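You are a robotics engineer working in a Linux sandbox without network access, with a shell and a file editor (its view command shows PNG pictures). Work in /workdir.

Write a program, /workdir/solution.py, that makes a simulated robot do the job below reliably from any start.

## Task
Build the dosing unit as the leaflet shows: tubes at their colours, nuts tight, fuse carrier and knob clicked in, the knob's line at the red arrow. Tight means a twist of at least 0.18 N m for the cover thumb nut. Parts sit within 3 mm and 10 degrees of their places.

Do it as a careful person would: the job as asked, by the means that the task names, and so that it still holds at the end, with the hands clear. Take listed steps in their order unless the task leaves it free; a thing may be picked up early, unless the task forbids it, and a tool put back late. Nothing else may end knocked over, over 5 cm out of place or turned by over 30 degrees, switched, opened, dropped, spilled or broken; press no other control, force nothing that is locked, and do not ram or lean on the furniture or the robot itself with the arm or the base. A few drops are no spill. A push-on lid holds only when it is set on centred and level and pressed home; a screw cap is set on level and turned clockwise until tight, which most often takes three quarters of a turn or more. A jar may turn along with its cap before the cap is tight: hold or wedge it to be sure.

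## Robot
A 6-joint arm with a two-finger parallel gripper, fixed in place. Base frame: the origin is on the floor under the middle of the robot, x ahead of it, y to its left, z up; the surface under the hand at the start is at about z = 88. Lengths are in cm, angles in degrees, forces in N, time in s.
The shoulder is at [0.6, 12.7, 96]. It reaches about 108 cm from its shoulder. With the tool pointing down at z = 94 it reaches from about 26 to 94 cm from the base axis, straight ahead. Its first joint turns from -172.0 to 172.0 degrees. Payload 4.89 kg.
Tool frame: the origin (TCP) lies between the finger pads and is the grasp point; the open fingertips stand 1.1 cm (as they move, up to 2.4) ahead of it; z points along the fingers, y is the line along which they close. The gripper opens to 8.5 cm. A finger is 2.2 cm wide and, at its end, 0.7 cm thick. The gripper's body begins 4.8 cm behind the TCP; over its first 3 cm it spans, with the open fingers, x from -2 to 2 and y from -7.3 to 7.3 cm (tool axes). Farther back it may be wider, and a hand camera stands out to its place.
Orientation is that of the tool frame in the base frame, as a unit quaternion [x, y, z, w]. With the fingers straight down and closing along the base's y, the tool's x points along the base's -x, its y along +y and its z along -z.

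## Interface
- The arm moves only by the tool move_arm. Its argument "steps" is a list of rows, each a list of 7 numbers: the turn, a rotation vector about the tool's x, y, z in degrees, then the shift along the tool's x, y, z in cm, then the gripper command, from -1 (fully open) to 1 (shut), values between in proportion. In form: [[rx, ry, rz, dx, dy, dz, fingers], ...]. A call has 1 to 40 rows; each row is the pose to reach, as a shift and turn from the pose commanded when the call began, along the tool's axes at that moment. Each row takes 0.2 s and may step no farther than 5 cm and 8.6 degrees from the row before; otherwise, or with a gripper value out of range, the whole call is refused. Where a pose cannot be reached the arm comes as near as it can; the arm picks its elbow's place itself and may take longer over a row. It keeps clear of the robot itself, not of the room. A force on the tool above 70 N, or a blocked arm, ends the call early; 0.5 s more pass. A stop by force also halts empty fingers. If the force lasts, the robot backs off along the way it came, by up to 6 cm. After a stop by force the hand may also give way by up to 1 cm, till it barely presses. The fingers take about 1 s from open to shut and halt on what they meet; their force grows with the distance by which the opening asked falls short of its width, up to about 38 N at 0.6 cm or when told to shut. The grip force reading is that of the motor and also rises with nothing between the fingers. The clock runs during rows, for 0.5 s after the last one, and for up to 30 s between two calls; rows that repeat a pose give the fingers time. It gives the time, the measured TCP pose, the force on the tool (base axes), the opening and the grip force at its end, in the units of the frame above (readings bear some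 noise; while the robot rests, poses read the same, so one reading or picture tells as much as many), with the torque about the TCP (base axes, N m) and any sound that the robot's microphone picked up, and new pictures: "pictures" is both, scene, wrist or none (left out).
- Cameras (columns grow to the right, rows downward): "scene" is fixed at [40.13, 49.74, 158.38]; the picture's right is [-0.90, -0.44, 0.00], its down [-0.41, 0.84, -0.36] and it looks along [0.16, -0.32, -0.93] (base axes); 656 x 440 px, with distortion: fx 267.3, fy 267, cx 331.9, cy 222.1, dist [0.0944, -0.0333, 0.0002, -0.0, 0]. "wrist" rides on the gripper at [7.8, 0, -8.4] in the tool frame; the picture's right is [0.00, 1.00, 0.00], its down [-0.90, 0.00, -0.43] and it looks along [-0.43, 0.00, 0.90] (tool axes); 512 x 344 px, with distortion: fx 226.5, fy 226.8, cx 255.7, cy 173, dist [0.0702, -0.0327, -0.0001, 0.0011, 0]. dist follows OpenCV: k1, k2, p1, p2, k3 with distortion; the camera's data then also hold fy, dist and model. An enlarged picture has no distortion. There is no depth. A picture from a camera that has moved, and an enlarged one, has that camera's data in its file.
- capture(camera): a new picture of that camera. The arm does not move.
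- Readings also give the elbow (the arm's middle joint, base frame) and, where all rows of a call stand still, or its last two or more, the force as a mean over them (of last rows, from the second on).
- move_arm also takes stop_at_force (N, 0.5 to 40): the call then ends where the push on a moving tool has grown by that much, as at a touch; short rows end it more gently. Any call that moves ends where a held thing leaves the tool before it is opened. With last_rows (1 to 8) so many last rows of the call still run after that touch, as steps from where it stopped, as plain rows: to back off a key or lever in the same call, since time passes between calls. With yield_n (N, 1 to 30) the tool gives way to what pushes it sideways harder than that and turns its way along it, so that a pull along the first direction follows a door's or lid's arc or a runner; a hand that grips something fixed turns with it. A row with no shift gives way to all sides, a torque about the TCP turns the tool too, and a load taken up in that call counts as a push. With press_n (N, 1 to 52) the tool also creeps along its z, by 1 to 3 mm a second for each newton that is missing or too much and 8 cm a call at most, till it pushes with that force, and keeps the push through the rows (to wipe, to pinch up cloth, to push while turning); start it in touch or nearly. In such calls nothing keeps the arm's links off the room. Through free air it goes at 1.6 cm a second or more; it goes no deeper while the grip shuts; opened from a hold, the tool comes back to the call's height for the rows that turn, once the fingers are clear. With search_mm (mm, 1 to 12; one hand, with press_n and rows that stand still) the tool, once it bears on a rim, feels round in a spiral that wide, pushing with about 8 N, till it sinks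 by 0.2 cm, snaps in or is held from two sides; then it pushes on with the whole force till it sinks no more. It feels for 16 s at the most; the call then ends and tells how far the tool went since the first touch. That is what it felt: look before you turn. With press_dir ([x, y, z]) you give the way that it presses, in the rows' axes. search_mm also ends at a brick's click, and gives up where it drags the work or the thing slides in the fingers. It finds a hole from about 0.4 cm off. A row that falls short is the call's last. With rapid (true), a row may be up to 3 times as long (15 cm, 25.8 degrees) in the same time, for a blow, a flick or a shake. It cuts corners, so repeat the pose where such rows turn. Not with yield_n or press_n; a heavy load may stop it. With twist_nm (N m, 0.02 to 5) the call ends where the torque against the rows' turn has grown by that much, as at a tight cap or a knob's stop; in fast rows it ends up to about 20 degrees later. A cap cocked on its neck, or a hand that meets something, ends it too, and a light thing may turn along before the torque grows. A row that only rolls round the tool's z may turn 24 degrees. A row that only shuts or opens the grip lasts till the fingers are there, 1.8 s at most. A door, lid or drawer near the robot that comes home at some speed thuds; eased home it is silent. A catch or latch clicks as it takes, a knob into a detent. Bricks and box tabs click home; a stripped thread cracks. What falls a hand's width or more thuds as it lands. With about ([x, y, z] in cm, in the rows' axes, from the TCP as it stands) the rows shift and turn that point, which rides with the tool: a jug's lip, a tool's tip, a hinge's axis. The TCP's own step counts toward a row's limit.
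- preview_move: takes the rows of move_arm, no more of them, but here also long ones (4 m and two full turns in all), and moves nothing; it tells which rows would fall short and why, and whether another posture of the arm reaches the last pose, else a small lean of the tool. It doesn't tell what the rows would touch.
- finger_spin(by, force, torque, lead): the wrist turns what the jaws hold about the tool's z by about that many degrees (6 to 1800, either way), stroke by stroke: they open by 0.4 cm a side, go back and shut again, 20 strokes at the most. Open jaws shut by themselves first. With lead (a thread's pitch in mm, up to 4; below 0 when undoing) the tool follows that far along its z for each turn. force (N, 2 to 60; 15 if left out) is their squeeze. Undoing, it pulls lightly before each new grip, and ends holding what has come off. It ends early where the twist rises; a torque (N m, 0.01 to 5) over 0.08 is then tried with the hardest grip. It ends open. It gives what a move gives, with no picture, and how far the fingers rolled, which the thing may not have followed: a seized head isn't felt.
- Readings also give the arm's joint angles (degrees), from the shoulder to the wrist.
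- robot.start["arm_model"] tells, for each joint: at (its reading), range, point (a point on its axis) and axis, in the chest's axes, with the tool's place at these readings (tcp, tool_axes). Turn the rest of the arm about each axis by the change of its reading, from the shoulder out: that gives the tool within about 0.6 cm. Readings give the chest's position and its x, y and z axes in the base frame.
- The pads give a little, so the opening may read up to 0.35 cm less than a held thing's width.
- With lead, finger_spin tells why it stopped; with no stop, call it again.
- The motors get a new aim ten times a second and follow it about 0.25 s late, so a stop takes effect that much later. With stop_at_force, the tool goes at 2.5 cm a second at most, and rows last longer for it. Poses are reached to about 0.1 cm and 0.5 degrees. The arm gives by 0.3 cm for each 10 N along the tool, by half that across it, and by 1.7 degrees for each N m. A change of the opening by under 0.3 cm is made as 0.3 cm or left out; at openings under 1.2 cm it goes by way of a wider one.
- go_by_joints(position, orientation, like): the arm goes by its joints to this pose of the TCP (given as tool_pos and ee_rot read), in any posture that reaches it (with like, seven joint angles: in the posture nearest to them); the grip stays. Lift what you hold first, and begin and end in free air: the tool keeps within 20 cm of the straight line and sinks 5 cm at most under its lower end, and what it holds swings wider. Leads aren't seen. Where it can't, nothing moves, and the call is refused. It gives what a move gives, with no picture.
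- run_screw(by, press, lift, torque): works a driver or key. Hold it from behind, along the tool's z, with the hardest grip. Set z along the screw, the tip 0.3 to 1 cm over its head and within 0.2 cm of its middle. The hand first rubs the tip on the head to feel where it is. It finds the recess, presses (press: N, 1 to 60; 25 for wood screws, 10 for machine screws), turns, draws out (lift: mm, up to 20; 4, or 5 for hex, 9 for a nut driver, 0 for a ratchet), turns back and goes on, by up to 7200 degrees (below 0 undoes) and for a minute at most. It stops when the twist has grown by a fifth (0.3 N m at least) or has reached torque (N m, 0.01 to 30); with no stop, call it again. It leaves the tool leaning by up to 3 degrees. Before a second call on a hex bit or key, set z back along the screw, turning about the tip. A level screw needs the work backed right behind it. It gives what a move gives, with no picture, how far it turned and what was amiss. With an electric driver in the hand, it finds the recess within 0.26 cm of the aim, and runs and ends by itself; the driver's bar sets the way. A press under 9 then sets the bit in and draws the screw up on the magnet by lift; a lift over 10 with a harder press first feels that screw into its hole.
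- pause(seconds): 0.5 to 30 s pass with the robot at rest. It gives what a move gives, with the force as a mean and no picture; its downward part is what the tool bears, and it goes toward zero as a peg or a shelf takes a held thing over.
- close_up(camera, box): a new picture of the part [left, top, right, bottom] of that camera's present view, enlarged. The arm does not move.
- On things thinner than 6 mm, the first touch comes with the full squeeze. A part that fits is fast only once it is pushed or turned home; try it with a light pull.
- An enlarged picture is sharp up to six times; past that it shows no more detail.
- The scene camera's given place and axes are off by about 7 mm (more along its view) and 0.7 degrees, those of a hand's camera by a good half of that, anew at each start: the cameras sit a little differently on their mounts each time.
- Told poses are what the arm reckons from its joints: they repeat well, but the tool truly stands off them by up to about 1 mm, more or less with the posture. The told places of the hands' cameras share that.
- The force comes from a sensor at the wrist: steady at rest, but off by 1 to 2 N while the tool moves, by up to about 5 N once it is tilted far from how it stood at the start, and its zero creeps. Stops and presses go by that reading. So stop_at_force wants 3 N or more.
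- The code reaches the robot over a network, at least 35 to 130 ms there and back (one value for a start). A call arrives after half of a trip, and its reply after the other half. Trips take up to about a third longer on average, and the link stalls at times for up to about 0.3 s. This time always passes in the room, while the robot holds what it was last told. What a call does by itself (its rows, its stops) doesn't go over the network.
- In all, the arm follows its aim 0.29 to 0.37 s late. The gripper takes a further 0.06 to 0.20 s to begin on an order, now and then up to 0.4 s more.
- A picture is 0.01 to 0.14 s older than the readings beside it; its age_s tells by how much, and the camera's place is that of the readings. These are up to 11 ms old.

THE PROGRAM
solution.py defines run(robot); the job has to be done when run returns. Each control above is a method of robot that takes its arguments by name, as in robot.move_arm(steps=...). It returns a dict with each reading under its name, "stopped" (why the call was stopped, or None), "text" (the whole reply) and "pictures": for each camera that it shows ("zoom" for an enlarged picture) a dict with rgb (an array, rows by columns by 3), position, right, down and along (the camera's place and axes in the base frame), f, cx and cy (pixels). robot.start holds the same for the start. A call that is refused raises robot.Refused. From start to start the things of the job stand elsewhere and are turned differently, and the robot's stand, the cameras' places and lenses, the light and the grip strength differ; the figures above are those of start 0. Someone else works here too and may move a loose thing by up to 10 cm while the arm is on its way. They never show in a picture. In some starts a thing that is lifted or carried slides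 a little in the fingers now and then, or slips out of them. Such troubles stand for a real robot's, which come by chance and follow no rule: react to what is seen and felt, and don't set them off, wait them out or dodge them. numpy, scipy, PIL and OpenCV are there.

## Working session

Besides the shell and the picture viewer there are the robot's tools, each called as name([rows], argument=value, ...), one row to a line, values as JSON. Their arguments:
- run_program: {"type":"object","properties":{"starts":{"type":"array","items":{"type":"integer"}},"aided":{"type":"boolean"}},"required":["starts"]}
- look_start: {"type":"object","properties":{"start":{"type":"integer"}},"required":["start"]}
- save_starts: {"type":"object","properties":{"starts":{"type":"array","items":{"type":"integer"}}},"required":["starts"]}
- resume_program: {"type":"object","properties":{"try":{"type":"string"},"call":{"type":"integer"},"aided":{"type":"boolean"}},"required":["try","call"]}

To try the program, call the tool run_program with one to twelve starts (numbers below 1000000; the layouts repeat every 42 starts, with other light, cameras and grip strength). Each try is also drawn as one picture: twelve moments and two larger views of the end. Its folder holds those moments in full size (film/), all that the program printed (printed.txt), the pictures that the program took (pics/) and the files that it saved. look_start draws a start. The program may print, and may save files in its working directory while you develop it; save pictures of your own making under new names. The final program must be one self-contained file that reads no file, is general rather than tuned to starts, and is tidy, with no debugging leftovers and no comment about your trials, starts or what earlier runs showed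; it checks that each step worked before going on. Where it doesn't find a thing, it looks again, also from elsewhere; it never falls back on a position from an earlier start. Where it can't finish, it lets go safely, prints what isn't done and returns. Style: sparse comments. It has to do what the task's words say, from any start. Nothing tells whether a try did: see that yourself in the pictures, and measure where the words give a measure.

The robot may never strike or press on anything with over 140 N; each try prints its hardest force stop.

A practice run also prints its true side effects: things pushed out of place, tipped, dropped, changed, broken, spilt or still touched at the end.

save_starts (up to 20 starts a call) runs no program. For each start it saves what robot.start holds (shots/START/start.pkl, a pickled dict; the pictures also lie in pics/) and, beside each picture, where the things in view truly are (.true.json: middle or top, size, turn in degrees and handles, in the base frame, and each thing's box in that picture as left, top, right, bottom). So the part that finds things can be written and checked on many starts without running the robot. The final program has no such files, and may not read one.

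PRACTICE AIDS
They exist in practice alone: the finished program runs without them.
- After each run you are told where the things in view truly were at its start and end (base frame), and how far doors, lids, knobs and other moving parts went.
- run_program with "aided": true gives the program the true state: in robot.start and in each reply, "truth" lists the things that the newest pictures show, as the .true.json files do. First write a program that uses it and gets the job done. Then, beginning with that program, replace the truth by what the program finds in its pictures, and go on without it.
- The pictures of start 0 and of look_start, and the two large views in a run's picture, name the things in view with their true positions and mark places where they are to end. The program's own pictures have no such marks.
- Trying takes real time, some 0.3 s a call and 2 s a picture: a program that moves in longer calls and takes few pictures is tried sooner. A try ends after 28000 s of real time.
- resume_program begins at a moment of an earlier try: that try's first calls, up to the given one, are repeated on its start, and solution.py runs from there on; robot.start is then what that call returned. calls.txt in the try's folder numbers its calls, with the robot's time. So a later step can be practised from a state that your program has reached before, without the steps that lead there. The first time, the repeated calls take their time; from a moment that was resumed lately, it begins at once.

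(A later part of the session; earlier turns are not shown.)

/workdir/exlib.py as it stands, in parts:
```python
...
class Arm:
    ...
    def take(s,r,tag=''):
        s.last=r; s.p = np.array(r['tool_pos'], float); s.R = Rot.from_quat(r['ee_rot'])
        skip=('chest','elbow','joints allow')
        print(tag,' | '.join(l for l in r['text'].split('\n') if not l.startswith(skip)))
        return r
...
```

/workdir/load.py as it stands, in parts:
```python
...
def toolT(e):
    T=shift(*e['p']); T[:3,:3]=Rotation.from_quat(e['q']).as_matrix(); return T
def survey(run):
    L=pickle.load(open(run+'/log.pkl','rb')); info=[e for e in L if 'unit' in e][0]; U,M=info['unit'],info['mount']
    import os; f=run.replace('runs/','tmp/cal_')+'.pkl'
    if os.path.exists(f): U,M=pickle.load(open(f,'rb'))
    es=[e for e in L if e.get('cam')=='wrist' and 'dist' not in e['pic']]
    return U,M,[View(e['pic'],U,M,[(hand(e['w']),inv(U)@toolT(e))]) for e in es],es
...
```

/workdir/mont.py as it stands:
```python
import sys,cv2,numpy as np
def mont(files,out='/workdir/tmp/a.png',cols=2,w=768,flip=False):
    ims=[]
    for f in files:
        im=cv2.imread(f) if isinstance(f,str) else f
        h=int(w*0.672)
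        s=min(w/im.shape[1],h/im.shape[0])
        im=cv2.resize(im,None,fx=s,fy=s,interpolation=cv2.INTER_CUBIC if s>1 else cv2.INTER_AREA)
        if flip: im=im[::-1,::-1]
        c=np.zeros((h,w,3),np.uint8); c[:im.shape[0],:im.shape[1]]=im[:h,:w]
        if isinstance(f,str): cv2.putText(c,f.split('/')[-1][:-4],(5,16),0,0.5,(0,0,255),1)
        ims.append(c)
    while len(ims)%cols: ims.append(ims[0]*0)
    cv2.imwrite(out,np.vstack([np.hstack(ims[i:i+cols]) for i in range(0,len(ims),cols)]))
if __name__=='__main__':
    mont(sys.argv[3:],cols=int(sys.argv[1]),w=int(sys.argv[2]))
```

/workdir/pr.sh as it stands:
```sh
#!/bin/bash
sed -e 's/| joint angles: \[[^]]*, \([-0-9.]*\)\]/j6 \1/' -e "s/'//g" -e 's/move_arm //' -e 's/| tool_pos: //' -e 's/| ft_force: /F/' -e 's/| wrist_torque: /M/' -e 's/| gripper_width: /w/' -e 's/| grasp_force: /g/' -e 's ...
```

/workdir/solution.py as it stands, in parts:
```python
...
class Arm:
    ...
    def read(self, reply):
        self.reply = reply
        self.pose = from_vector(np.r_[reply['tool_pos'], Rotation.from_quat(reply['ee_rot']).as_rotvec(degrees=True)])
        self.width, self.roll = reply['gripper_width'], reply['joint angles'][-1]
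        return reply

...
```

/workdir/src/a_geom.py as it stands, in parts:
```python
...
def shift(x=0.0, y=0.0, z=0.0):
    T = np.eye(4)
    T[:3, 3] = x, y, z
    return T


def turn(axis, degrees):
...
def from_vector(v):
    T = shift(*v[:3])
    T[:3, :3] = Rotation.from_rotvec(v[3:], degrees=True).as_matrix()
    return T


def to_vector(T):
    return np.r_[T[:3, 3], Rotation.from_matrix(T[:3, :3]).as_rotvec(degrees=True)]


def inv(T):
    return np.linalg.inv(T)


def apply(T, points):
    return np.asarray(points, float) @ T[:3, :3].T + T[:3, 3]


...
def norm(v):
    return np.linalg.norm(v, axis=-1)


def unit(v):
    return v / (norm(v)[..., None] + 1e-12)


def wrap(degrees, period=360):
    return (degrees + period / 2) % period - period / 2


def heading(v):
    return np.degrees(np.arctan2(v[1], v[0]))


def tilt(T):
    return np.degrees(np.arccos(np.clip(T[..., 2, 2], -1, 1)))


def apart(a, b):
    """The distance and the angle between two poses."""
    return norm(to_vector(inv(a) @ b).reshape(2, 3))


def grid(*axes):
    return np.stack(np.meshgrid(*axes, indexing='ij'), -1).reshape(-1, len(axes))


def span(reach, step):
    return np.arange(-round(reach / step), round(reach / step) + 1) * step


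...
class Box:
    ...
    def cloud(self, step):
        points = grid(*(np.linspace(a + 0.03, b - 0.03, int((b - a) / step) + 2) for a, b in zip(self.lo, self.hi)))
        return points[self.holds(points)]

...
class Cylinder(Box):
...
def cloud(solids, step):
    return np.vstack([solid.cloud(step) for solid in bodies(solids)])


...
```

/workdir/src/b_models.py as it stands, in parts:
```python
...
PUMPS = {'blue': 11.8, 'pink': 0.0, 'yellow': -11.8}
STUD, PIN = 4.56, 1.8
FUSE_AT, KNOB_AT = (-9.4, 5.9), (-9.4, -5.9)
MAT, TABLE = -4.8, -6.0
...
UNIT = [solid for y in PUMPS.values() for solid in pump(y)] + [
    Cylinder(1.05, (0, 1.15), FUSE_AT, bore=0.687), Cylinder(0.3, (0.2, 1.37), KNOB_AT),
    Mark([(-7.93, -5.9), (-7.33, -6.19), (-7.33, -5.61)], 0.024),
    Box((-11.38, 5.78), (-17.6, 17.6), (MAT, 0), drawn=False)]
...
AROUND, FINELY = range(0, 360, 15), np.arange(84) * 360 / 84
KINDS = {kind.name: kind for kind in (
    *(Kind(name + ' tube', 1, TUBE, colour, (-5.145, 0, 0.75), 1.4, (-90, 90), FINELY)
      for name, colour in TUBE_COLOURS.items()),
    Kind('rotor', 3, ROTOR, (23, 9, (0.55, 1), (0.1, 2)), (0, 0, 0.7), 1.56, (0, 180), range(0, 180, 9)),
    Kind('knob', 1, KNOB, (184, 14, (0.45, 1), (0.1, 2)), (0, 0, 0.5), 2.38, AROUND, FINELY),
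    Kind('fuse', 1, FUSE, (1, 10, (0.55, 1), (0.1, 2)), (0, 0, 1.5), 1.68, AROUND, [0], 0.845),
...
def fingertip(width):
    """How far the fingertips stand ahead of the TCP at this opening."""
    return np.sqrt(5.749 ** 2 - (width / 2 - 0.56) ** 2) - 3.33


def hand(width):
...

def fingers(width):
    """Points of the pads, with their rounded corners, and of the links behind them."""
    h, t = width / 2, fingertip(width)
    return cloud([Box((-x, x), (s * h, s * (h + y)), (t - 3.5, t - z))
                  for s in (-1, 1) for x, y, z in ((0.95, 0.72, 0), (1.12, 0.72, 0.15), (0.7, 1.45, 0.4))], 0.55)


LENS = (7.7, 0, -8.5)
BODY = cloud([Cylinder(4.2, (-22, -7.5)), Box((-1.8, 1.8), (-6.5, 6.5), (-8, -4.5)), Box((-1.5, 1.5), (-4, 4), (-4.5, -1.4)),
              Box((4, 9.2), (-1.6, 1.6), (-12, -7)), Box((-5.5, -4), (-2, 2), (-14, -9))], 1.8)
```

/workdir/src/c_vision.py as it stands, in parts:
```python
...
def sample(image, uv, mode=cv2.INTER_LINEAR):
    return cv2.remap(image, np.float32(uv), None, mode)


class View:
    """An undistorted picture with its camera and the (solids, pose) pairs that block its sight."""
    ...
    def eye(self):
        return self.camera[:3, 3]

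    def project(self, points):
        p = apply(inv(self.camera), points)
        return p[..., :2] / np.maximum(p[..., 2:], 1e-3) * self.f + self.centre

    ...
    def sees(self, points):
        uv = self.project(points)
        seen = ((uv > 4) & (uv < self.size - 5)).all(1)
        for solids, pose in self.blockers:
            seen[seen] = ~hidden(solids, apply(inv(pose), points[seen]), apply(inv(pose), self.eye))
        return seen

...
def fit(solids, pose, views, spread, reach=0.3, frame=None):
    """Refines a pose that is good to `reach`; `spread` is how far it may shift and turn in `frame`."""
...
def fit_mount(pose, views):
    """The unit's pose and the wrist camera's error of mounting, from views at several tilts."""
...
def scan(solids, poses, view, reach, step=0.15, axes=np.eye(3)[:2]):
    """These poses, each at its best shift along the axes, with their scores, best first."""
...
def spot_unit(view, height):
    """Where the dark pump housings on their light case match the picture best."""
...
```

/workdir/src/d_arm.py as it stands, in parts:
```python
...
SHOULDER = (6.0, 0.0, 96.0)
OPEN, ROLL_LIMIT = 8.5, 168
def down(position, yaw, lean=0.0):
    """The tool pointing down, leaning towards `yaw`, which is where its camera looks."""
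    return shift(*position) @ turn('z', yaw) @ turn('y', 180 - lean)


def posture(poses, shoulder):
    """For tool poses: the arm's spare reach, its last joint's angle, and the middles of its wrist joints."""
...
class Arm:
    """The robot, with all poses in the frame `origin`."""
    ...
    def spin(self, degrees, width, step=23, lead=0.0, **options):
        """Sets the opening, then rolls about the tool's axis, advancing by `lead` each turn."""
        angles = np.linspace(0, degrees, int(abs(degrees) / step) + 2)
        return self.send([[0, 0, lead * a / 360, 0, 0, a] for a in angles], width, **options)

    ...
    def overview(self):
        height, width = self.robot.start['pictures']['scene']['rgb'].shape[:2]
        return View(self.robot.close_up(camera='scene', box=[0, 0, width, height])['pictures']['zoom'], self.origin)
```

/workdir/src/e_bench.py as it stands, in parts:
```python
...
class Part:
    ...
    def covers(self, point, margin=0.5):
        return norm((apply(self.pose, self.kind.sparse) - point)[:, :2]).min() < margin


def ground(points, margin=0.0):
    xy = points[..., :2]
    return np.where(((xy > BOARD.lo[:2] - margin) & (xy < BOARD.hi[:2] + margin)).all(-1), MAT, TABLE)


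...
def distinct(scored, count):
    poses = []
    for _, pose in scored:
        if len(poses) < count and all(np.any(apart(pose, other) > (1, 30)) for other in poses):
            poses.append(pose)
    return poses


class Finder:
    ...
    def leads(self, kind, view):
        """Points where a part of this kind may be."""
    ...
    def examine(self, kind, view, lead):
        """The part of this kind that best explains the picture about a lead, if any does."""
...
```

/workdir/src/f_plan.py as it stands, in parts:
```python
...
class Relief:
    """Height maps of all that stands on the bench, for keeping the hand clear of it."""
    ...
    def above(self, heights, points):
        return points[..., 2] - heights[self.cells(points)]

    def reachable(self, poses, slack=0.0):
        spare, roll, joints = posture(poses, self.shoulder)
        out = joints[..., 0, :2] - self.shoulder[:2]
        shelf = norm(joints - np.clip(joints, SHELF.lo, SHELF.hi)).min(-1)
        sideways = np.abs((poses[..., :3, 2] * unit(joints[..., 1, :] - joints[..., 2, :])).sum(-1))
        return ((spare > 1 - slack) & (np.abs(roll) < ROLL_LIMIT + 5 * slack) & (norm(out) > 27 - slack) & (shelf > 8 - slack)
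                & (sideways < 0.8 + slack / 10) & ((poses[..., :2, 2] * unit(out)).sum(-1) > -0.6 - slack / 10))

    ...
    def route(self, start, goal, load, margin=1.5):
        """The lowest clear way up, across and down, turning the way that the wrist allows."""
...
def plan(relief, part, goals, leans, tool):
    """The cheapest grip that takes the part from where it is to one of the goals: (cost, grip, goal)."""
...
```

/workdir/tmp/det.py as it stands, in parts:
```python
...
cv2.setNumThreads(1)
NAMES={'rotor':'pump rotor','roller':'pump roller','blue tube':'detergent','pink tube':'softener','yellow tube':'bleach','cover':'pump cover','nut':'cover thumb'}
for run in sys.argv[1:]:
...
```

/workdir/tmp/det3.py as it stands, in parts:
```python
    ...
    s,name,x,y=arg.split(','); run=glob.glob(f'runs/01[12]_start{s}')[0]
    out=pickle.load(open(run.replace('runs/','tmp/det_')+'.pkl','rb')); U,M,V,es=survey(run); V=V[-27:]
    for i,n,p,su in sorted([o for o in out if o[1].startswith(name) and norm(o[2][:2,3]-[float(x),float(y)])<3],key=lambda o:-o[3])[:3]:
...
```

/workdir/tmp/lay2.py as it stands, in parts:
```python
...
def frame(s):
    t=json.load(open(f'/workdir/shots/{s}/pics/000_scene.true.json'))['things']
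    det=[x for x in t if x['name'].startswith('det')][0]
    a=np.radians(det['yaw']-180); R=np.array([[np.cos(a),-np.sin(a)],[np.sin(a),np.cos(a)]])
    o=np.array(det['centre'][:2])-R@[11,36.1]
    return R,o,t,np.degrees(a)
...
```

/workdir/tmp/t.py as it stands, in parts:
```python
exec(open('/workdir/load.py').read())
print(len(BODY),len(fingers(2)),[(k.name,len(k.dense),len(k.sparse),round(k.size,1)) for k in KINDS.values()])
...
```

```bash
cd /workdir && cat > src/g_job.py <<'E'
# ---------------------------------------------------------------- the job

SURFACE, SURE = 88.0, 0.6
STATIONS = [(7, -14), (7, 12), (7, 36), (-12, 32), (-28, 30), (-28, 0), (-28, -30), (-12, -32), (7, -38)]
SPOTS = grid([-21, -3, 11], [-32, -26, -12, 0, 12, 26, 32])
SLIGHT = (0, 10, -10, 20, -20, 30, -30)
STEEP = (*SLIGHT, 45, -45, 60, -60, 70, -70, 90, -90, 120, -120)


class Mishap(Exception):
    """An attempt went wrong, and another may work."""


class Stuck(Exception):
    """A step can't be done."""


class Job:
    def __init__(self, robot):
        self.arm, self.finder = Arm(robot), None
        self.loose, self.fitted = [], []
        self.held = None
        self.last_seen = np.zeros(3)

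    # ------------------------------------------------------------ looking

    def find_unit(self):
        """Finds the unit and the hand camera's error; from here on, poses are in the unit's frame."""
        arm, height = self.arm, SURFACE - TABLE
        for aside in (0, -35, 35, 0):
            score, guess = max((spot_unit(view, height) for view in (arm.overview(), arm.look())), key=lambda f: f[0])
            if score > 0.55:
                arm.move(guess @ down((-7, 0, 15), 0), rest=1)
                view = arm.look()
                guess = spot_unit(view, height)[1]
                for _, guess in scan(UNIT, [guess @ turn('z', a) for a in span(4, 1)], view, 1.5)[:1]:
                    guess = fit(UNIT, guess, [view], [1, 1, 1, 0.5, 0.5, 2], 0.6)
                if view.support(UNIT, guess) > 0.45:
                    break
            arm.move(down((55, aside, SURFACE + 35), 0), rest=1)
        else:
            raise Stuck('the unit is not in sight')
        case = apply(guess, grid([-10.3, -9.3], [-15, -12, -9, -2, 0, 2, 9, 12, 15], [0]))
        self.finder = Finder(np.median(sample(view.smooth, view.project(case[view.sees(case)])[None])[0], 0))
        guess, views = shift(*guess[:3, 3]) @ turn('z', heading(guess[:, 0])), []
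        for at, yaw, lean in (((-3, 5, 11), -70, 25), ((-2, 0, 10), 0, -15), ((-3, -5, 11), 70, 25), ((-1, 0, 11), 0, 20)):
            arm.move(guess @ down(at, yaw, lean), rest=2)
            views += [arm.look(apply(guess, (-4, y, 0)), 7) for y in (-6, 6)]
        arm.origin, arm.mount = fit_mount(guess, views)

    def look(self, point, radius):
        near = [part.model for part in self.fitted if norm(part.at - point) < 9]
        return self.arm.look(point, radius, [(UNIT, np.eye(4)), *near])

    def missing(self, kind):
        return sum(part.kind is kind for part in self.loose + self.fitted) < kind.count

    def inspect(self, kind, lead):
        """Takes a close look at a lead and notes the part, if it is there."""
        part = self.finder.examine(kind, self.look(lead, kind.zoom), lead)
        if part is None or part.support < SURE:
            return None
        self.loose = [other for other in self.loose if other.kind is not kind or not part.covers(other.at)] + [part]
        return part

    def glance(self):
        view = self.arm.look(blockers=[(UNIT, np.eye(4))])
        for kind in filter(self.missing, KINDS.values()):
            for lead in self.finder.leads(kind, view):
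                known = any(part.covers(lead) for part in self.loose if part.kind is kind or kind.name in ('roller', 'nut'))
                if self.missing(kind) and not known and lead[0] < 23 and abs(lead[1]) < 58 and view.sees(lead[None])[0]:
                    self.inspect(kind, lead)

    def survey(self, enough, yaws=(0, 90, -90)):
        """Looks from here and then from all over the bench, until it has seen enough."""
        self.glance()
        for yaw in yaws:
            stations, last = list(STATIONS), self.last_seen[:2]
            while stations and not enough():
                last = min(stations, key=lambda station: norm(np.subtract(station, last)))
                stations.remove(last)
                pose = down((*last, 12), yaw) @ shift(x=-LENS[0])
                while posture(pose, self.arm.shoulder)[0] < 1.5:
                    pose = shift(*unit(self.arm.shoulder - pose[:3, 3])[:2] / 2) @ pose
                self.travel(pose, OPEN)
                self.glance()

    def unit_error(self, view, place):
        """How far the unit seems to stand off in this view, about this place."""
        return fit(UNIT, np.eye(4), [view], [0.1, 0.1, 0.01, 0.01, 0.01, 0.03], 0.15, place)

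    # ------------------------------------------------------------ handling

    def relief(self, without=None):
        return Relief([part for part in self.loose + self.fitted if part is not without], self.arm.shoulder)

    def move(self, *goals, **options):
        """A move that notices the loss of the part in the hand."""
        free = self.arm.move(*goals, **options)
        if self.held and self.arm.width < self.held.kind.width - 0.5:
            self.held, self.last_seen = None, self.arm.pose[:3, 3]
            raise Mishap('it left the fingers')
        return free

    def travel(self, goal, width=None):
        load = fingers(self.arm.width)
        load = np.vstack([load, apply(self.held.pose, self.held.kind.sparse) if self.held else fingers(width)])
        if not self.move(*self.relief().route(self.arm.pose, goal, load), width=width, rest=1):
            raise Mishap('the arm was stopped on its way')

    def set_downs(self, relief, kind, rest):
        """Poses on the nearest free, level spots of the bench."""
        around = np.c_[grid(*[span(kind.size + 1.5, 0.5)] * 2, [0])]
        free = [spot for spot in np.c_[SPOTS, ground(SPOTS)] if np.abs(relief.above(relief.wide, spot + around)).max() < 0.1]
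        free.sort(key=lambda spot: norm(spot - self.arm.pose[:3, 3]) + 2 * max(spot[0], 0))
        return [shift(*spot) @ turn('z', yaw) @ rest for spot in free[:4] for yaw in AROUND]

    def choose(self, parts, seats):
        """The part to take next, the grip, and its goal: a seat, or else a spot where it is easier to take."""
        reliefs = [self.relief(part) for part in parts]
        for stage in range(3):
            options = []
            for part, relief in zip(parts, reliefs):
                upright, kind = tilt(part.pose) < 30, part.kind
                if stage == 0:
                    goals, leans = seats * int(upright), [0] if kind.name == 'nut' else SLIGHT
                else:
                    goals = [goal for rest, _ in kind.rests[stage - 1:stage] for goal in self.set_downs(relief, kind, rest)]
                    leans = STEEP
                if goals:
                    options.append((*plan(relief, part, goals, leans, self.arm.pose), part))
            cost, grip, goal, part = min(options, key=lambda option: option[0], default=[np.inf] * 4)
            if cost < np.inf:
                return part, grip, goal, stage == 0
        raise Stuck('there is no room to take it')

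    def approach(self, kind, seats):
        """Goes over a part of this kind and returns what `choose` makes of a fresh look at it."""
        def known():
            return [part for part in self.loose if part.kind is kind]

        if not known():
            self.survey(known)
        if not known():
            raise Stuck('it is not in sight')
        choice = self.choose(known(), seats)
        for _ in range(3):
            part, grip = choice[:2]
            self.travel(shift(z=STANDOFF) @ part.pose @ grip, kind.width + (5 if kind.flat else 3))
            self.loose.remove(part)
            self.last_seen = part.at
            part = self.inspect(kind, part.at)
            if part is None:
                raise Mishap('it is no longer there')
            choice = self.choose([part], seats)
            if np.all(apart(self.arm.pose, shift(z=STANDOFF) @ part.pose @ choice[1]) < (1.2, 22)):
                return choice
        self.travel(shift(z=STANDOFF) @ part.pose @ choice[1], kind.width + 3)
        return choice

    def grasp(self, part, grip):
        arm, pose, kind = self.arm, part.pose @ grip, part.kind
        arm.move(shift(z=2.5) @ pose, width=kind.width + APPROACH_GAP, rest=1)
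        if not arm.move(pose, stop_at_force=8) and arm.pose[2, 3] > pose[2, 3] + 0.25:
            raise Mishap('the fingers met something')
        arm.move(width=0, rest=2)
        if abs(arm.width - kind.width) > 0.35:
            raise Mishap('the fingers did not close on it')
        self.loose.remove(part)
        self.held = Part(kind, inv(arm.pose) @ part.pose)
        if not self.move(shift(z=STANDOFF) @ pose, step=1.5):
            raise Mishap('it did not come up')

    def release(self):
        arm, self.held = self.arm, None
        arm.move(width=min(arm.width + RELEASE_GAP, OPEN), rest=2)
        arm.move(shift(z=min(STANDOFF, max(12 - arm.pose[2, 3], 0))) @ arm.pose, step=1.5)

    def measure_hold(self):
        """Sees how the part now lies between the pads, and returns the view."""
        arm, kind = self.arm, self.held.kind
        pads, expected = arm.pose @ shift(z=fingertip(arm.width) - 0.6), arm.pose @ self.held.pose
        view = self.look(apply(expected, (0, 0, 0.5)), kind.zoom)
        swung = [pads @ turn('y', a) @ inv(pads) @ expected for a in span(36, 3 if kind.flat else 6)]
        guesses = [expected] + distinct(scan(kind.solids, swung, view, 1.2, 0.12, pads[:3, ::2].T), 1)
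        poses = [fit(kind.solids, guess, [view], [0.15, 0.03, 0.15, 0.5, 3, 3], frame=pads) for guess in guesses]
        if abs((inv(arm.pose) @ poses[0])[2, 3] - self.held.pose[2, 3]) < 0.12 and not kind.flat:
            poses[0] = fit(kind.solids, expected, [view], [0.15, 0.03, 0.003, 0.5, 3, 3], frame=pads)
        supports = [view.support(kind.solids, pose) for pose in poses]
        best = -1 if supports[-1] > supports[0] + 0.08 else 0
        self.held = Part(kind, inv(arm.pose) @ poses[best], supports[best])
        view.blockers.append((kind.solids, poses[best]))
        return view

    def hover(self, goal, rise):
        """Brings the part over its goal and returns a view from there."""
        for _ in range(3):
            self.travel(shift(z=rise) @ goal @ inv(self.held.pose))
            view = self.measure_hold()
            if np.all(apart(self.arm.pose @ self.held.pose, shift(z=rise) @ goal) < (0.3, 3)):
                break
        return view

    def lower(self, goal, rise, force=8):
        """Lowers the part until it bears, and tells how far above the goal that is."""
        pose = goal @ inv(self.held.pose)
        self.move(shift(z=rise) @ pose)
        self.move(shift(z=-0.2 - 0.035 * force) @ pose, step=0.3, stop_at_force=force)
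        return self.arm.pose[2, 3] - pose[2, 3]

    def set_down(self, goal):
        kind = self.held.kind
        self.hover(goal, 1.5)
        self.lower(goal, 1.5, 4)
        self.release()
        self.loose.append(Part(kind, goal))

    def recover(self):
        """Frees the hand after a mishap; a part that it still holds is put on a free spot."""
        try:
            if self.held:
                relief, kind = self.relief(), self.held.kind
                goals = np.array([goal for rest, _ in kind.rests for goal in self.set_downs(relief, kind, rest)])
                if len(goals):
                    costs = relief.cost(goals @ inv(self.held.pose), kind.width)
                    return self.set_down(goals[costs.argmin()])
        except Mishap:
            pass
        self.release()

    # ------------------------------------------------------------ assembling

    def insert(self, seat, rise, proud):
        """Lowers the part on to its seat, where it may stand `proud` at the most."""
        for _ in range(3):
            view = self.hover(seat, rise)
            if self.held.support < 0.4:
                raise Mishap('it lies badly in the fingers')
            if self.lower(self.unit_error(view, seat) @ seat, rise, 6) < proud:
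                return
            self.move(shift(z=rise) @ seat @ inv(self.held.pose), step=1)
        raise Mishap('it did not go on')

    def tighten(self, seat):
        arm, zero = self.arm, 0.0
        self.held = None
        for _ in range(14):
            pose = down((*seat[:2, 3], arm.pose[2, 3]), heading(arm.pose[:, 1]) - 90)
            pose[2, 3] = max(pose[2, 3], seat[2, 3] + fingertip(2.5) + 0.3)
            arm.move(width=3.4)
            arm.move(pose)
            arm.spin(-ROLL_LIMIT - arm.roll, 3.4)
            zero = arm.reply['wrist_torque'][2]
            if not arm.spin(2 * ROLL_LIMIT, 0, lead=0.1, twist_nm=0.08):
                break
        if arm.roll > 0:
            arm.spin(-180, 3.4)
        most = 0
        for _ in range(30):
            arm.spin(4, 0, step=2.1)
            most = max(most, abs(arm.reply['wrist_torque'][2] - zero))
            if most > 0.25:
                break
        return most > 0.2

    def click(self, kind, seat):
        """Presses the part home, first as it is held and then with the shut fingertips."""
        arm = self.arm
        if 'snap' not in arm.heard:
            self.move(shift(z=-0.7) @ seat @ inv(self.held.pose), step=0.15, stop_at_force=18)
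        self.release()
        for force in (30, 40):
            if 'snap' not in arm.heard:
                pose = down(apply(seat, (0, 0, kind.height + fingertip(0))), heading(arm.pose[:, 1]) - 90)
                arm.move(shift(z=2.5) @ pose, width=0, rest=3)
                arm.move(shift(z=-1.5) @ pose, step=0.2, stop_at_force=force)
                if force == 40 and 'snap' not in arm.heard:
                    arm.move(rest=12, press_n=52)
                arm.move(shift(z=3) @ pose)
        return 'snap' in arm.heard

    def seated(self, kind, seat):
        """Looks at a part that was let go of on its seat, and notes it as fitted or as loose."""
        self.arm.move(width=OPEN)
        view = self.look(apply(seat, (0, 0, 1)), kind.zoom)
        turns = kind.rests[0][1] if kind.name in ('nut', 'knob') else [0]
        spread = [0.1, 0.1, 0.2, 2, 2, 5] if kind.flat else [0.03, 0.03, 0.3, 1, 1, 5]
        guesses = distinct(scan(kind.solids, [seat @ turn('z', a) for a in turns], view, 1.8, 0.15, np.eye(3)[2:]), 1)
        poses = [fit(kind.solids, guess, [view], spread) for guess in [seat] + guesses]
        pose = max(poses, key=lambda pose: view.support(kind.solids, pose))
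        support = view.support(kind.solids, pose)
        view.blockers.append((kind.solids, pose))
        part = Part(kind, inv(self.unit_error(view, seat)) @ pose, support)
        off = to_vector(inv(seat) @ part.pose)
        self.last_seen = part.at
        if support < 0.45:
            raise Mishap('it is not on its seat')
        if norm(off[:3]) > 0.3 or tilt(part.pose) > 6 or (abs(off[5]) > 9 and kind.name not in ('nut', 'roller', 'fuse')):
            self.loose.append(part)
            raise Mishap('it sits askew')
        self.fitted.append(Part(kind, seat @ turn('z', off[5])))
        return self.fitted[-1].pose

    def install(self, name, seat):
        kind = KINDS[name]
        rise, proud, turns = FITTINGS[name.split()[-1]]
        seats = [seat @ turn('z', a) for a in turns]
        for _ in range(10):
            try:
                part, grip, goal, final = self.approach(kind, seats)
                self.grasp(part, grip)
                if not final:
                    self.set_down(goal)
                    continue
                self.arm.heard = ''
                self.insert(goal, rise, proud)
                if name in ('knob', 'fuse'):
                    if not self.click(kind, goal):
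                        raise Stuck('it did not click')
                else:
                    if name == 'nut' and not self.tighten(goal):
                        raise Stuck('it did not come tight')
                    self.release()
                return self.seated(kind, goal)
            except Mishap as mishap:
                print(f'{name}: {mishap}')
                self.recover()
        raise Stuck('it did not go on in ten attempts')

    def build(self):
        self.find_unit()
        self.survey(lambda: not any(map(self.missing, KINDS.values())), [0])
        rotors = [self.install('rotor', shift(0, y, 0.06)) for y in PUMPS.values()]
        for rotor, x in itertools.product(rotors, (PIN, -PIN)):
            self.install('roller', shift(*apply(rotor, (x, 0, 0.35))))
        for colour, y in PUMPS.items():
            self.install(colour + ' tube', shift(0, y, 0.8))
        for y in PUMPS.values():
            self.install('cover', shift(0, y, 2.6))
        for y in PUMPS.values():
            self.install('nut', shift(STUD, y, 2.9))
        self.install('knob', shift(*KNOB_AT, 0.2))
        self.install('fuse', shift(*FUSE_AT))


FITTINGS = {'rotor': (3.8, 0.3, (0, 180)), 'roller': (2.4, 0.35, AROUND), 'tube': (2.8, 0.3, [0]), 'cover': (2.2, 0.3, [0]),
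            'nut': (1.9, 0.9, range(0, 360, 20)), 'knob': (2.0, 0.8, [0]), 'fuse': (1.9, 0.95, AROUND)}


def run(robot):
    Job(robot).build()
E
cat > tmp/plan.py <<'E'
exec(open('/workdir/load.py').read())
import types
def seatsfor(name):
    n=name.split()[-1]
    s={'rotor':[shift(0,y,.06) for y in PUMPS.values()],'roller':[shift(x,y,.41) for y in PUMPS.values() for x in (PIN,-PIN)],'cover':[shift(0,y,2.6) for y in PUMPS.values()],'nut':[shift(STUD,y,2.9) for y in PUMPS.values()],'knob':[shift(*KNOB_AT,.2)],'fuse':[shift(*FUSE_AT)]}.get(n) or [shift(0,PUMPS[name.split()[0]],.8)]
    return s
def desc(T): return f'yaw{wrap(heading(T[:,1])-90):.0f} tilt{180-tilt(T):.0f}'
for run in sys.argv[1:]:
    out=pickle.load(open(run.replace('runs/','tmp/det_')+'.pkl','rb')); U,M=pickle.load(open(run.replace('runs/','tmp/cal_')+'.pkl','rb'))
    J=Job.__new__(Job); J.loose=[]; J.fitted=[]; J.held=None; J.arm=types.SimpleNamespace(shoulder=apply(inv(U),SHOULDER),pose=down((0,0,12),0))
    for k in KINDS.values():
        for i,n,p,s in sorted([o for o in out if o[1]==k.name and o[3]>.55],key=lambda o:-o[3]):
            P=Part(k,p)
            if J.missing(k) and not any(q.covers(P.at) for q in J.loose): J.loose.append(P)
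    for name in ['rotor','roller','blue tube','pink tube','yellow tube','cover','nut','knob','fuse']:
        k=KINDS[name]; rise,_,turns=FITTINGS[name.split()[-1]]
        for seat in seatsfor(name):
            for it in range(4):
                t=time.time(); parts=[p for p in J.loose if p.kind is k]
                if not parts: print(name,'none'); break
                try: part,grip,goal,final=J.choose(parts,[seat@turn('z',a) for a in turns])
                except Stuck as e: print(name,e); break
                t1=time.time(); J.loose.remove(part); R=J.relief()
                a=shift(z=STANDOFF)@part.pose@grip; b=shift(z=rise if final else 1.5)@goal@grip
                r1=R.route(J.arm.pose,a,fingers(5)); r2=R.route(a,b,np.vstack([fingers(k.width),apply(inv(grip),k.sparse)])); J.arm.pose=shift(z=4)@goal@grip
                print(name,part.at.round(0),desc(part.pose@grip),'tip',apply(grip,(0,0,fingertip(k.width))).round(2),'->',final,goal[:2,3],desc(goal@grip),'routes',len(r1),round(r1[len(r1)//2][2,3],1),len(r2),round(r2[len(r2)//2][2,3],1),R.reachable(np.array(r1+r2),1).all(),f'{t1-t:.1f}s {time.time()-t1:.1f}s')
                (J.fitted if final else J.loose).append(Part(k,goal))
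                if final: break
E
export OMP_NUM_THREADS=1 OPENBLAS_NUM_THREADS=1; python3 tmp/plan.py runs/011_start18 runs/012_start39
```

```text
rotor [10. 10. -3.] yaw-34 tilt10 tip [ 0.1  -0.    0.76] -> True [ 0.  11.8] yaw0 tilt10 routes 10 6.2 9 9.3 True 1.2s 0.1s
rotor [17.  9. -3.] yaw38 tilt0 tip [0.   0.   0.75] -> True [0. 0.] yaw0 tilt0 routes 11 8.4 10 9.4 True 0.7s 0.2s
rotor there is no room to take it
roller [15. 18. -4.] yaw-0 tilt10 tip [-0.7   0.    0.77] -> True [ 1.8 11.8] yaw0 tilt10 routes 10 8.3 8 9.3 True 3.7s 0.1s
roller [ 6. 26. -4.] yaw-0 tilt0 tip [0.   0.   0.66] -> True [-1.8 11.8] yaw0 tilt0 routes 8 8.3 9 8.3 True 1.6s 0.1s
roller [ 1. 23. -4.] yaw45 tilt10 tip [-0.47 -0.47  0.92] -> True [1.8 0. ] yaw0 tilt10 routes 12 6.9 11 8.5 True 1.9s 0.1s
roller [ 9. 19. -4.] yaw31 tilt0 tip [0.   0.   0.66] -> True [-1.8  0. ] yaw-0 tilt0 routes 10 8.3 10 9.3 True 0.7s 0.1s
roller [ 8. 15. -4.] yaw0 tilt10 tip [0.49 0.   0.56] -> True [  1.8 -11.8] yaw-180 tilt10 routes 9 8.1 29 9.1 True 0.6s 0.1s
roller [-14.  22.  -5.] yaw6 tilt0 tip [-0.15  0.    0.96] -> False [-21.891 -25.109] yaw-45 tilt0 routes 31 6.7 16 -0.3 True 0.9s 0.1s
roller [-21. -26.  -5.] yaw-45 tilt0 tip [-0.15  0.    1.26] -> False [-21.891 -25.109] yaw-45 tilt0 routes 1 1.2 1 -1.3 True 1.1s 0.0s
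roller [-21. -26.  -5.] yaw-45 tilt0 tip [-0.15  0.    1.26] -> False [-21.891 -25.109] yaw-45 tilt0 routes 1 1.2 1 -1.3 True 1.2s 0.0s
roller [-21. -26.  -5.] yaw-45 tilt0 tip [-0.15  0.    1.26] -> False [-21.891 -25.109] yaw-45 tilt0 routes 1 1.2 1 -1.3 True 1.1s 0.0s
blue tube [14. 38. -4.] yaw0 tilt1 tip [-5.14  0.    0.9 ] -> True [ 0.  11.8] yaw90 tilt0 routes 23 7.2 17 8.5 True 0.2s 0.1s
pink tube [-8. 38. -4.] yaw0 tilt1 tip [-5.14  0.    0.9 ] -> True [0. 0.] yaw90 tilt0 routes 17 5.1 17 7.6 True 0.2s 0.1s
yellow tube [ 3. 38. -3.] yaw-0 tilt2 tip [-5.14  0.    0.6 ] -> True [  0.  -11.8] yaw90 tilt0 routes 17 6.7 17 8.6 True 0.2s 0.1s
cover [  4. -33.  -5.] yaw-0 tilt0 tip [-2.3 -0.   0.6] -> True [ 0.  11.8] yaw-90 tilt0 routes 17 5.3 17 9.2 True 0.6s 0.1s
cover [-12. -37.  -5.] yaw-6 tilt14 tip [-2.3  0.   0.6] -> True [0. 0.] yaw90 tilt0 routes 18 6.4 19 9.1 True 0.4s 0.1s
cover [ 14. -33.  -5.] yaw0 tilt10 tip [-2.3  -0.1   0.61] -> True [  0.  -11.8] yaw-90 tilt10 routes 18 6.5 17 9.1 True 0.2s 0.1s
nut [ 10. -23.  -4.] yaw-83 tilt0 tip [-0.  -0.   0.3] -> True [ 4.56 11.8 ] yaw-60 tilt0 routes 9 6.2 13 8.9 True 0.1s 0.1s
nut [  4. -23.  -4.] yaw-63 tilt0 tip [ 0.  -0.   0.3] -> True [4.56 0.  ] yaw-40 tilt0 routes 13 8.1 10 8.9 True 0.1s 0.1s
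nut [ 16. -23.  -4.] yaw-43 tilt0 tip [ 0.  -0.   0.3] -> True [  4.56 -11.8 ] yaw-40 tilt0 routes 11 5.2 9 8.9 True 0.0s 0.1s
knob [ 13. -12.  -4.] yaw-53 tilt0 tip [ 0.  -0.   0.4] -> True [-9.4 -5.9] yaw-60 tilt0 routes 7 7.8 10 9.0 True 0.3s 0.1s
fuse [ -4. -35.  -4.] yaw-38 tilt0 tip [-0.15  0.    1.98] -> False [ -4.71  -25.012] yaw-30 tilt0 routes 12 6.6 7 0.6 True 0.9s 0.0s
fuse [ -3. -26.  -4.] yaw150 tilt25 tip [0.06 0.02 1.36] -> False [ -3. -32.] yaw165 tilt70 routes 32 2.3 19 0.5 True 0.5s 0.0s
fuse [ -3. -32.  -3.] yaw165 tilt0 tip [0.   0.   1.38] -> True [-9.4  5.9] yaw-165 tilt0 routes 14 2.3 14 8.0 True 0.4s 0.1s
rotor [11. 22. -3.] yaw-11 tilt0 tip [-0.   0.   0.6] -> True [ 0.  11.8] yaw0 tilt0 routes 11 8.1 8 9.2 True 0.5s 0.1s
rotor [10. 16. -3.] yaw52 tilt10 tip [0.46 0.   0.51] -> True [0. 0.] yaw-180 tilt10 routes 13 8.1 35 9.1 True 0.3s 0.1s
rotor there is no room to take it
roller [ 8. 26. -4.] yaw165 tilt10 tip [ 0.67 -0.18  0.77] -> True [ 1.8 11.8] yaw0 tilt10 routes 51 8.3 27 8.3 True 3.6s 0.1s
roller [13.  7. -4.] yaw0 tilt0 tip [0.   0.   0.66] -> True [-1.8 11.8] yaw0 tilt0 routes 8 7.3 8 9.3 True 1.7s 0.1s
roller [ 4. 25. -4.] yaw0 tilt10 tip [-0.67  0.    0.92] -> True [1.8 0. ] yaw0 tilt10 routes 8 6.0 11 9.5 True 2.4s 0.1s
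roller [-8. 21. -4.] yaw-90 tilt0 tip [-0.   -0.    0.66] -> True [-1.8  0. ] yaw180 tilt0 routes 18 6.9 17 8.3 True 1.0s 0.1s
roller [ 8.  3. -4.] yaw179 tilt0 tip [-0.    0.    0.81] -> True [  1.8 -11.8] yaw-180 tilt0 routes 7 8.4 9 8.4 True 1.3s 0.1s
roller [17. 24. -4.] yaw30 tilt10 tip [0.09 0.05 0.67] -> True [ -1.8 -11.8] yaw-0 tilt10 routes 34 8.2 14 9.2 True 0.5s 0.1s
blue tube [15. 38. -4.] yaw0 tilt10 tip [-5.14  0.35  0.96] -> True [ 0.  11.8] yaw90 tilt10 routes 18 8.5 17 8.5 True 0.2s 0.1s
pink tube [-16.  24.  -4.] yaw9 tilt8 tip [-5.14 -0.    0.9 ] -> True [0. 0.] yaw-90 tilt0 routes 16 5.0 19 7.8 True 0.2s 0.1s
yellow tube [ 3. 38. -3.] yaw0 tilt1 tip [-5.14  0.    0.9 ] -> True [  0.  -11.8] yaw90 tilt0 routes 17 6.2 17 8.6 True 0.3s 0.1s
cover [ -0. -35.  -5.] yaw114 tilt1 tip [-2.3 -0.   0.6] -> True [ 0.  11.8] yaw-90 tilt0 routes 11 4.7 32 9.2 True 0.9s 0.2s
cover [-14. -30.  -5.] yaw-141 tilt8 tip [-2.3  0.   0.6] -> True [0. 0.] yaw90 tilt0 routes 16 6.4 36 9.1 True 0.6s 0.2s
cover [ 14. -33.  -5.] yaw-0 tilt20 tip [-2.3   0.18  0.82] -> True [  0.  -11.8] yaw-90 tilt20 routes 19 6.2 17 9.2 True 0.3s 0.1s
nut [ 10. -23.  -4.] yaw-83 tilt0 tip [-0.  -0.   0.3] -> True [ 4.56 11.8 ] yaw-60 tilt0 routes 9 6.8 13 8.9 True 0.1s 0.1s
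nut [  4. -23.  -4.] yaw-63 tilt0 tip [ 0.  -0.   0.3] -> True [4.56 0.  ] yaw-40 tilt0 routes 13 8.1 10 8.9 True 0.0s 0.1s
nut none
knob [ 13. -16.  -4.] yaw32 tilt10 tip [0.11 0.07 0.41] -> True [-9.4 -5.9] yaw30 tilt10 routes 15 5.4 11 9.0 True 0.3s 0.1s
fuse [ -2. -23.  -3.] yaw45 tilt0 tip [0.   0.   1.38] -> True [-9.4  5.9] yaw60 tilt0 routes 9 7.0 12 9.0 True 0.4s 0.1s
```

```bash
cd /workdir && python3 - <<'E'
p='src/b_models.py'; s=open(p).read()
i=s.index('def fingers(')
s=s[:i]+'''def fingers(width):
    """Points of the pads, with their rounded corners, and of the linkage behind them."""
    h, t = width / 2, fingertip(width)
    pad = [Box((-x, x), (h, h + y), (t - 3, t - z)) for x, y, z in ((1.12, 0.72, 0.15), (0.7, 1.45, 0.4))]
    linkage = [(h + 1.3, t - 3), (h + 2.6, t - 4.4), (h + 3.2, t - 4.8), (6.3 + h / 6, -6.5 - h / 2)]
    profile = np.vstack([np.linspace(a, b, n) for a, b, n in zip(linkage, linkage[1:], (4, 2, 9))])
    half = np.vstack([cloud(pad, 0.6), grid(span(0.9, 0.45), [h, h + 0.35, h + 0.7], [t])]
                     + [np.c_[x * np.where(profile[:, 1] > t - 4, 0.75, 1.45), profile] for x in span(1, 0.5)])
    return np.vstack([half, half * (1, -1, 1)])


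LENS = (7.7, 0, -8.5)
BODY = cloud([Cylinder(4.2, (-22, -7.5)), Box((-1.5, 1.5), (-2, 2), (-7, -1.8)),
              Box((4, 9.2), (-1.6, 1.6), (-12, -7)), Box((-5.5, -4), (-2, 2), (-14, -9))], 1.8)
'''
open(p,'w').write(s)
E
cat > tmp/t.py <<'E'
exec(open('/workdir/load.py').read())
M=from_vector(np.array([-.069,.541,-.019,.166,.013,-.021]))
ims=[]
L=pickle.load(open('runs/010_start0/log.pkl','rb'))
L7=pickle.load(open('runs/007_start0/log.pkl','rb')); print([(i,e['tag'],e['w']) for i,e in enumerate(L7)])
for e,m in [([e for e in L if e['n']==n][0],M) for n in (3,9)]+[(e,np.eye(4)) for e in L7 if e['pic']['position'][2]>150][:6]:
    v=View(e['pic'],np.eye(4),m); im=cv2.resize(v.rgb[:,:,::-1],None,fx=2,fy=2)
    for P,c in ((fingers(e['w']),(0,255,0)),(BODY,(0,0,255))):
        if m is M and P is BODY: continue
        for p in v.project(apply(toolT(e),P)):
            if abs(p).max()<3000: cv2.circle(im,tuple((p*2).astype(int)),2,c,-1)
    ims.append(im)
mont(ims,cols=3,w=640)
E
python3 tmp/t.py
```

```text
[(0, 'grip', 8.52), (1, 'grip', 8.52), (2, 'grip', 3.04), (3, 'grip', 3.04), (4, 'grip', 3.04), (5, 'fing', 8.48), (6, 'fing', 5.01), (7, 'fing', 3.0), (8, 'fing', 1.79), (9, 'fing', 0.0), (10, 'all', 8.52), (11, 'all', 8.52), (12, 'all', 8.52), (13, 'all', 8.52), (14, 'all', 8.52), (15, 'all', 8.52), (16, 'all', 8.52), (17, 'all', 8.52), (18, 'all', 8.52), (19, 'all', 8.52), (20, 'all', 8.52)]
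```

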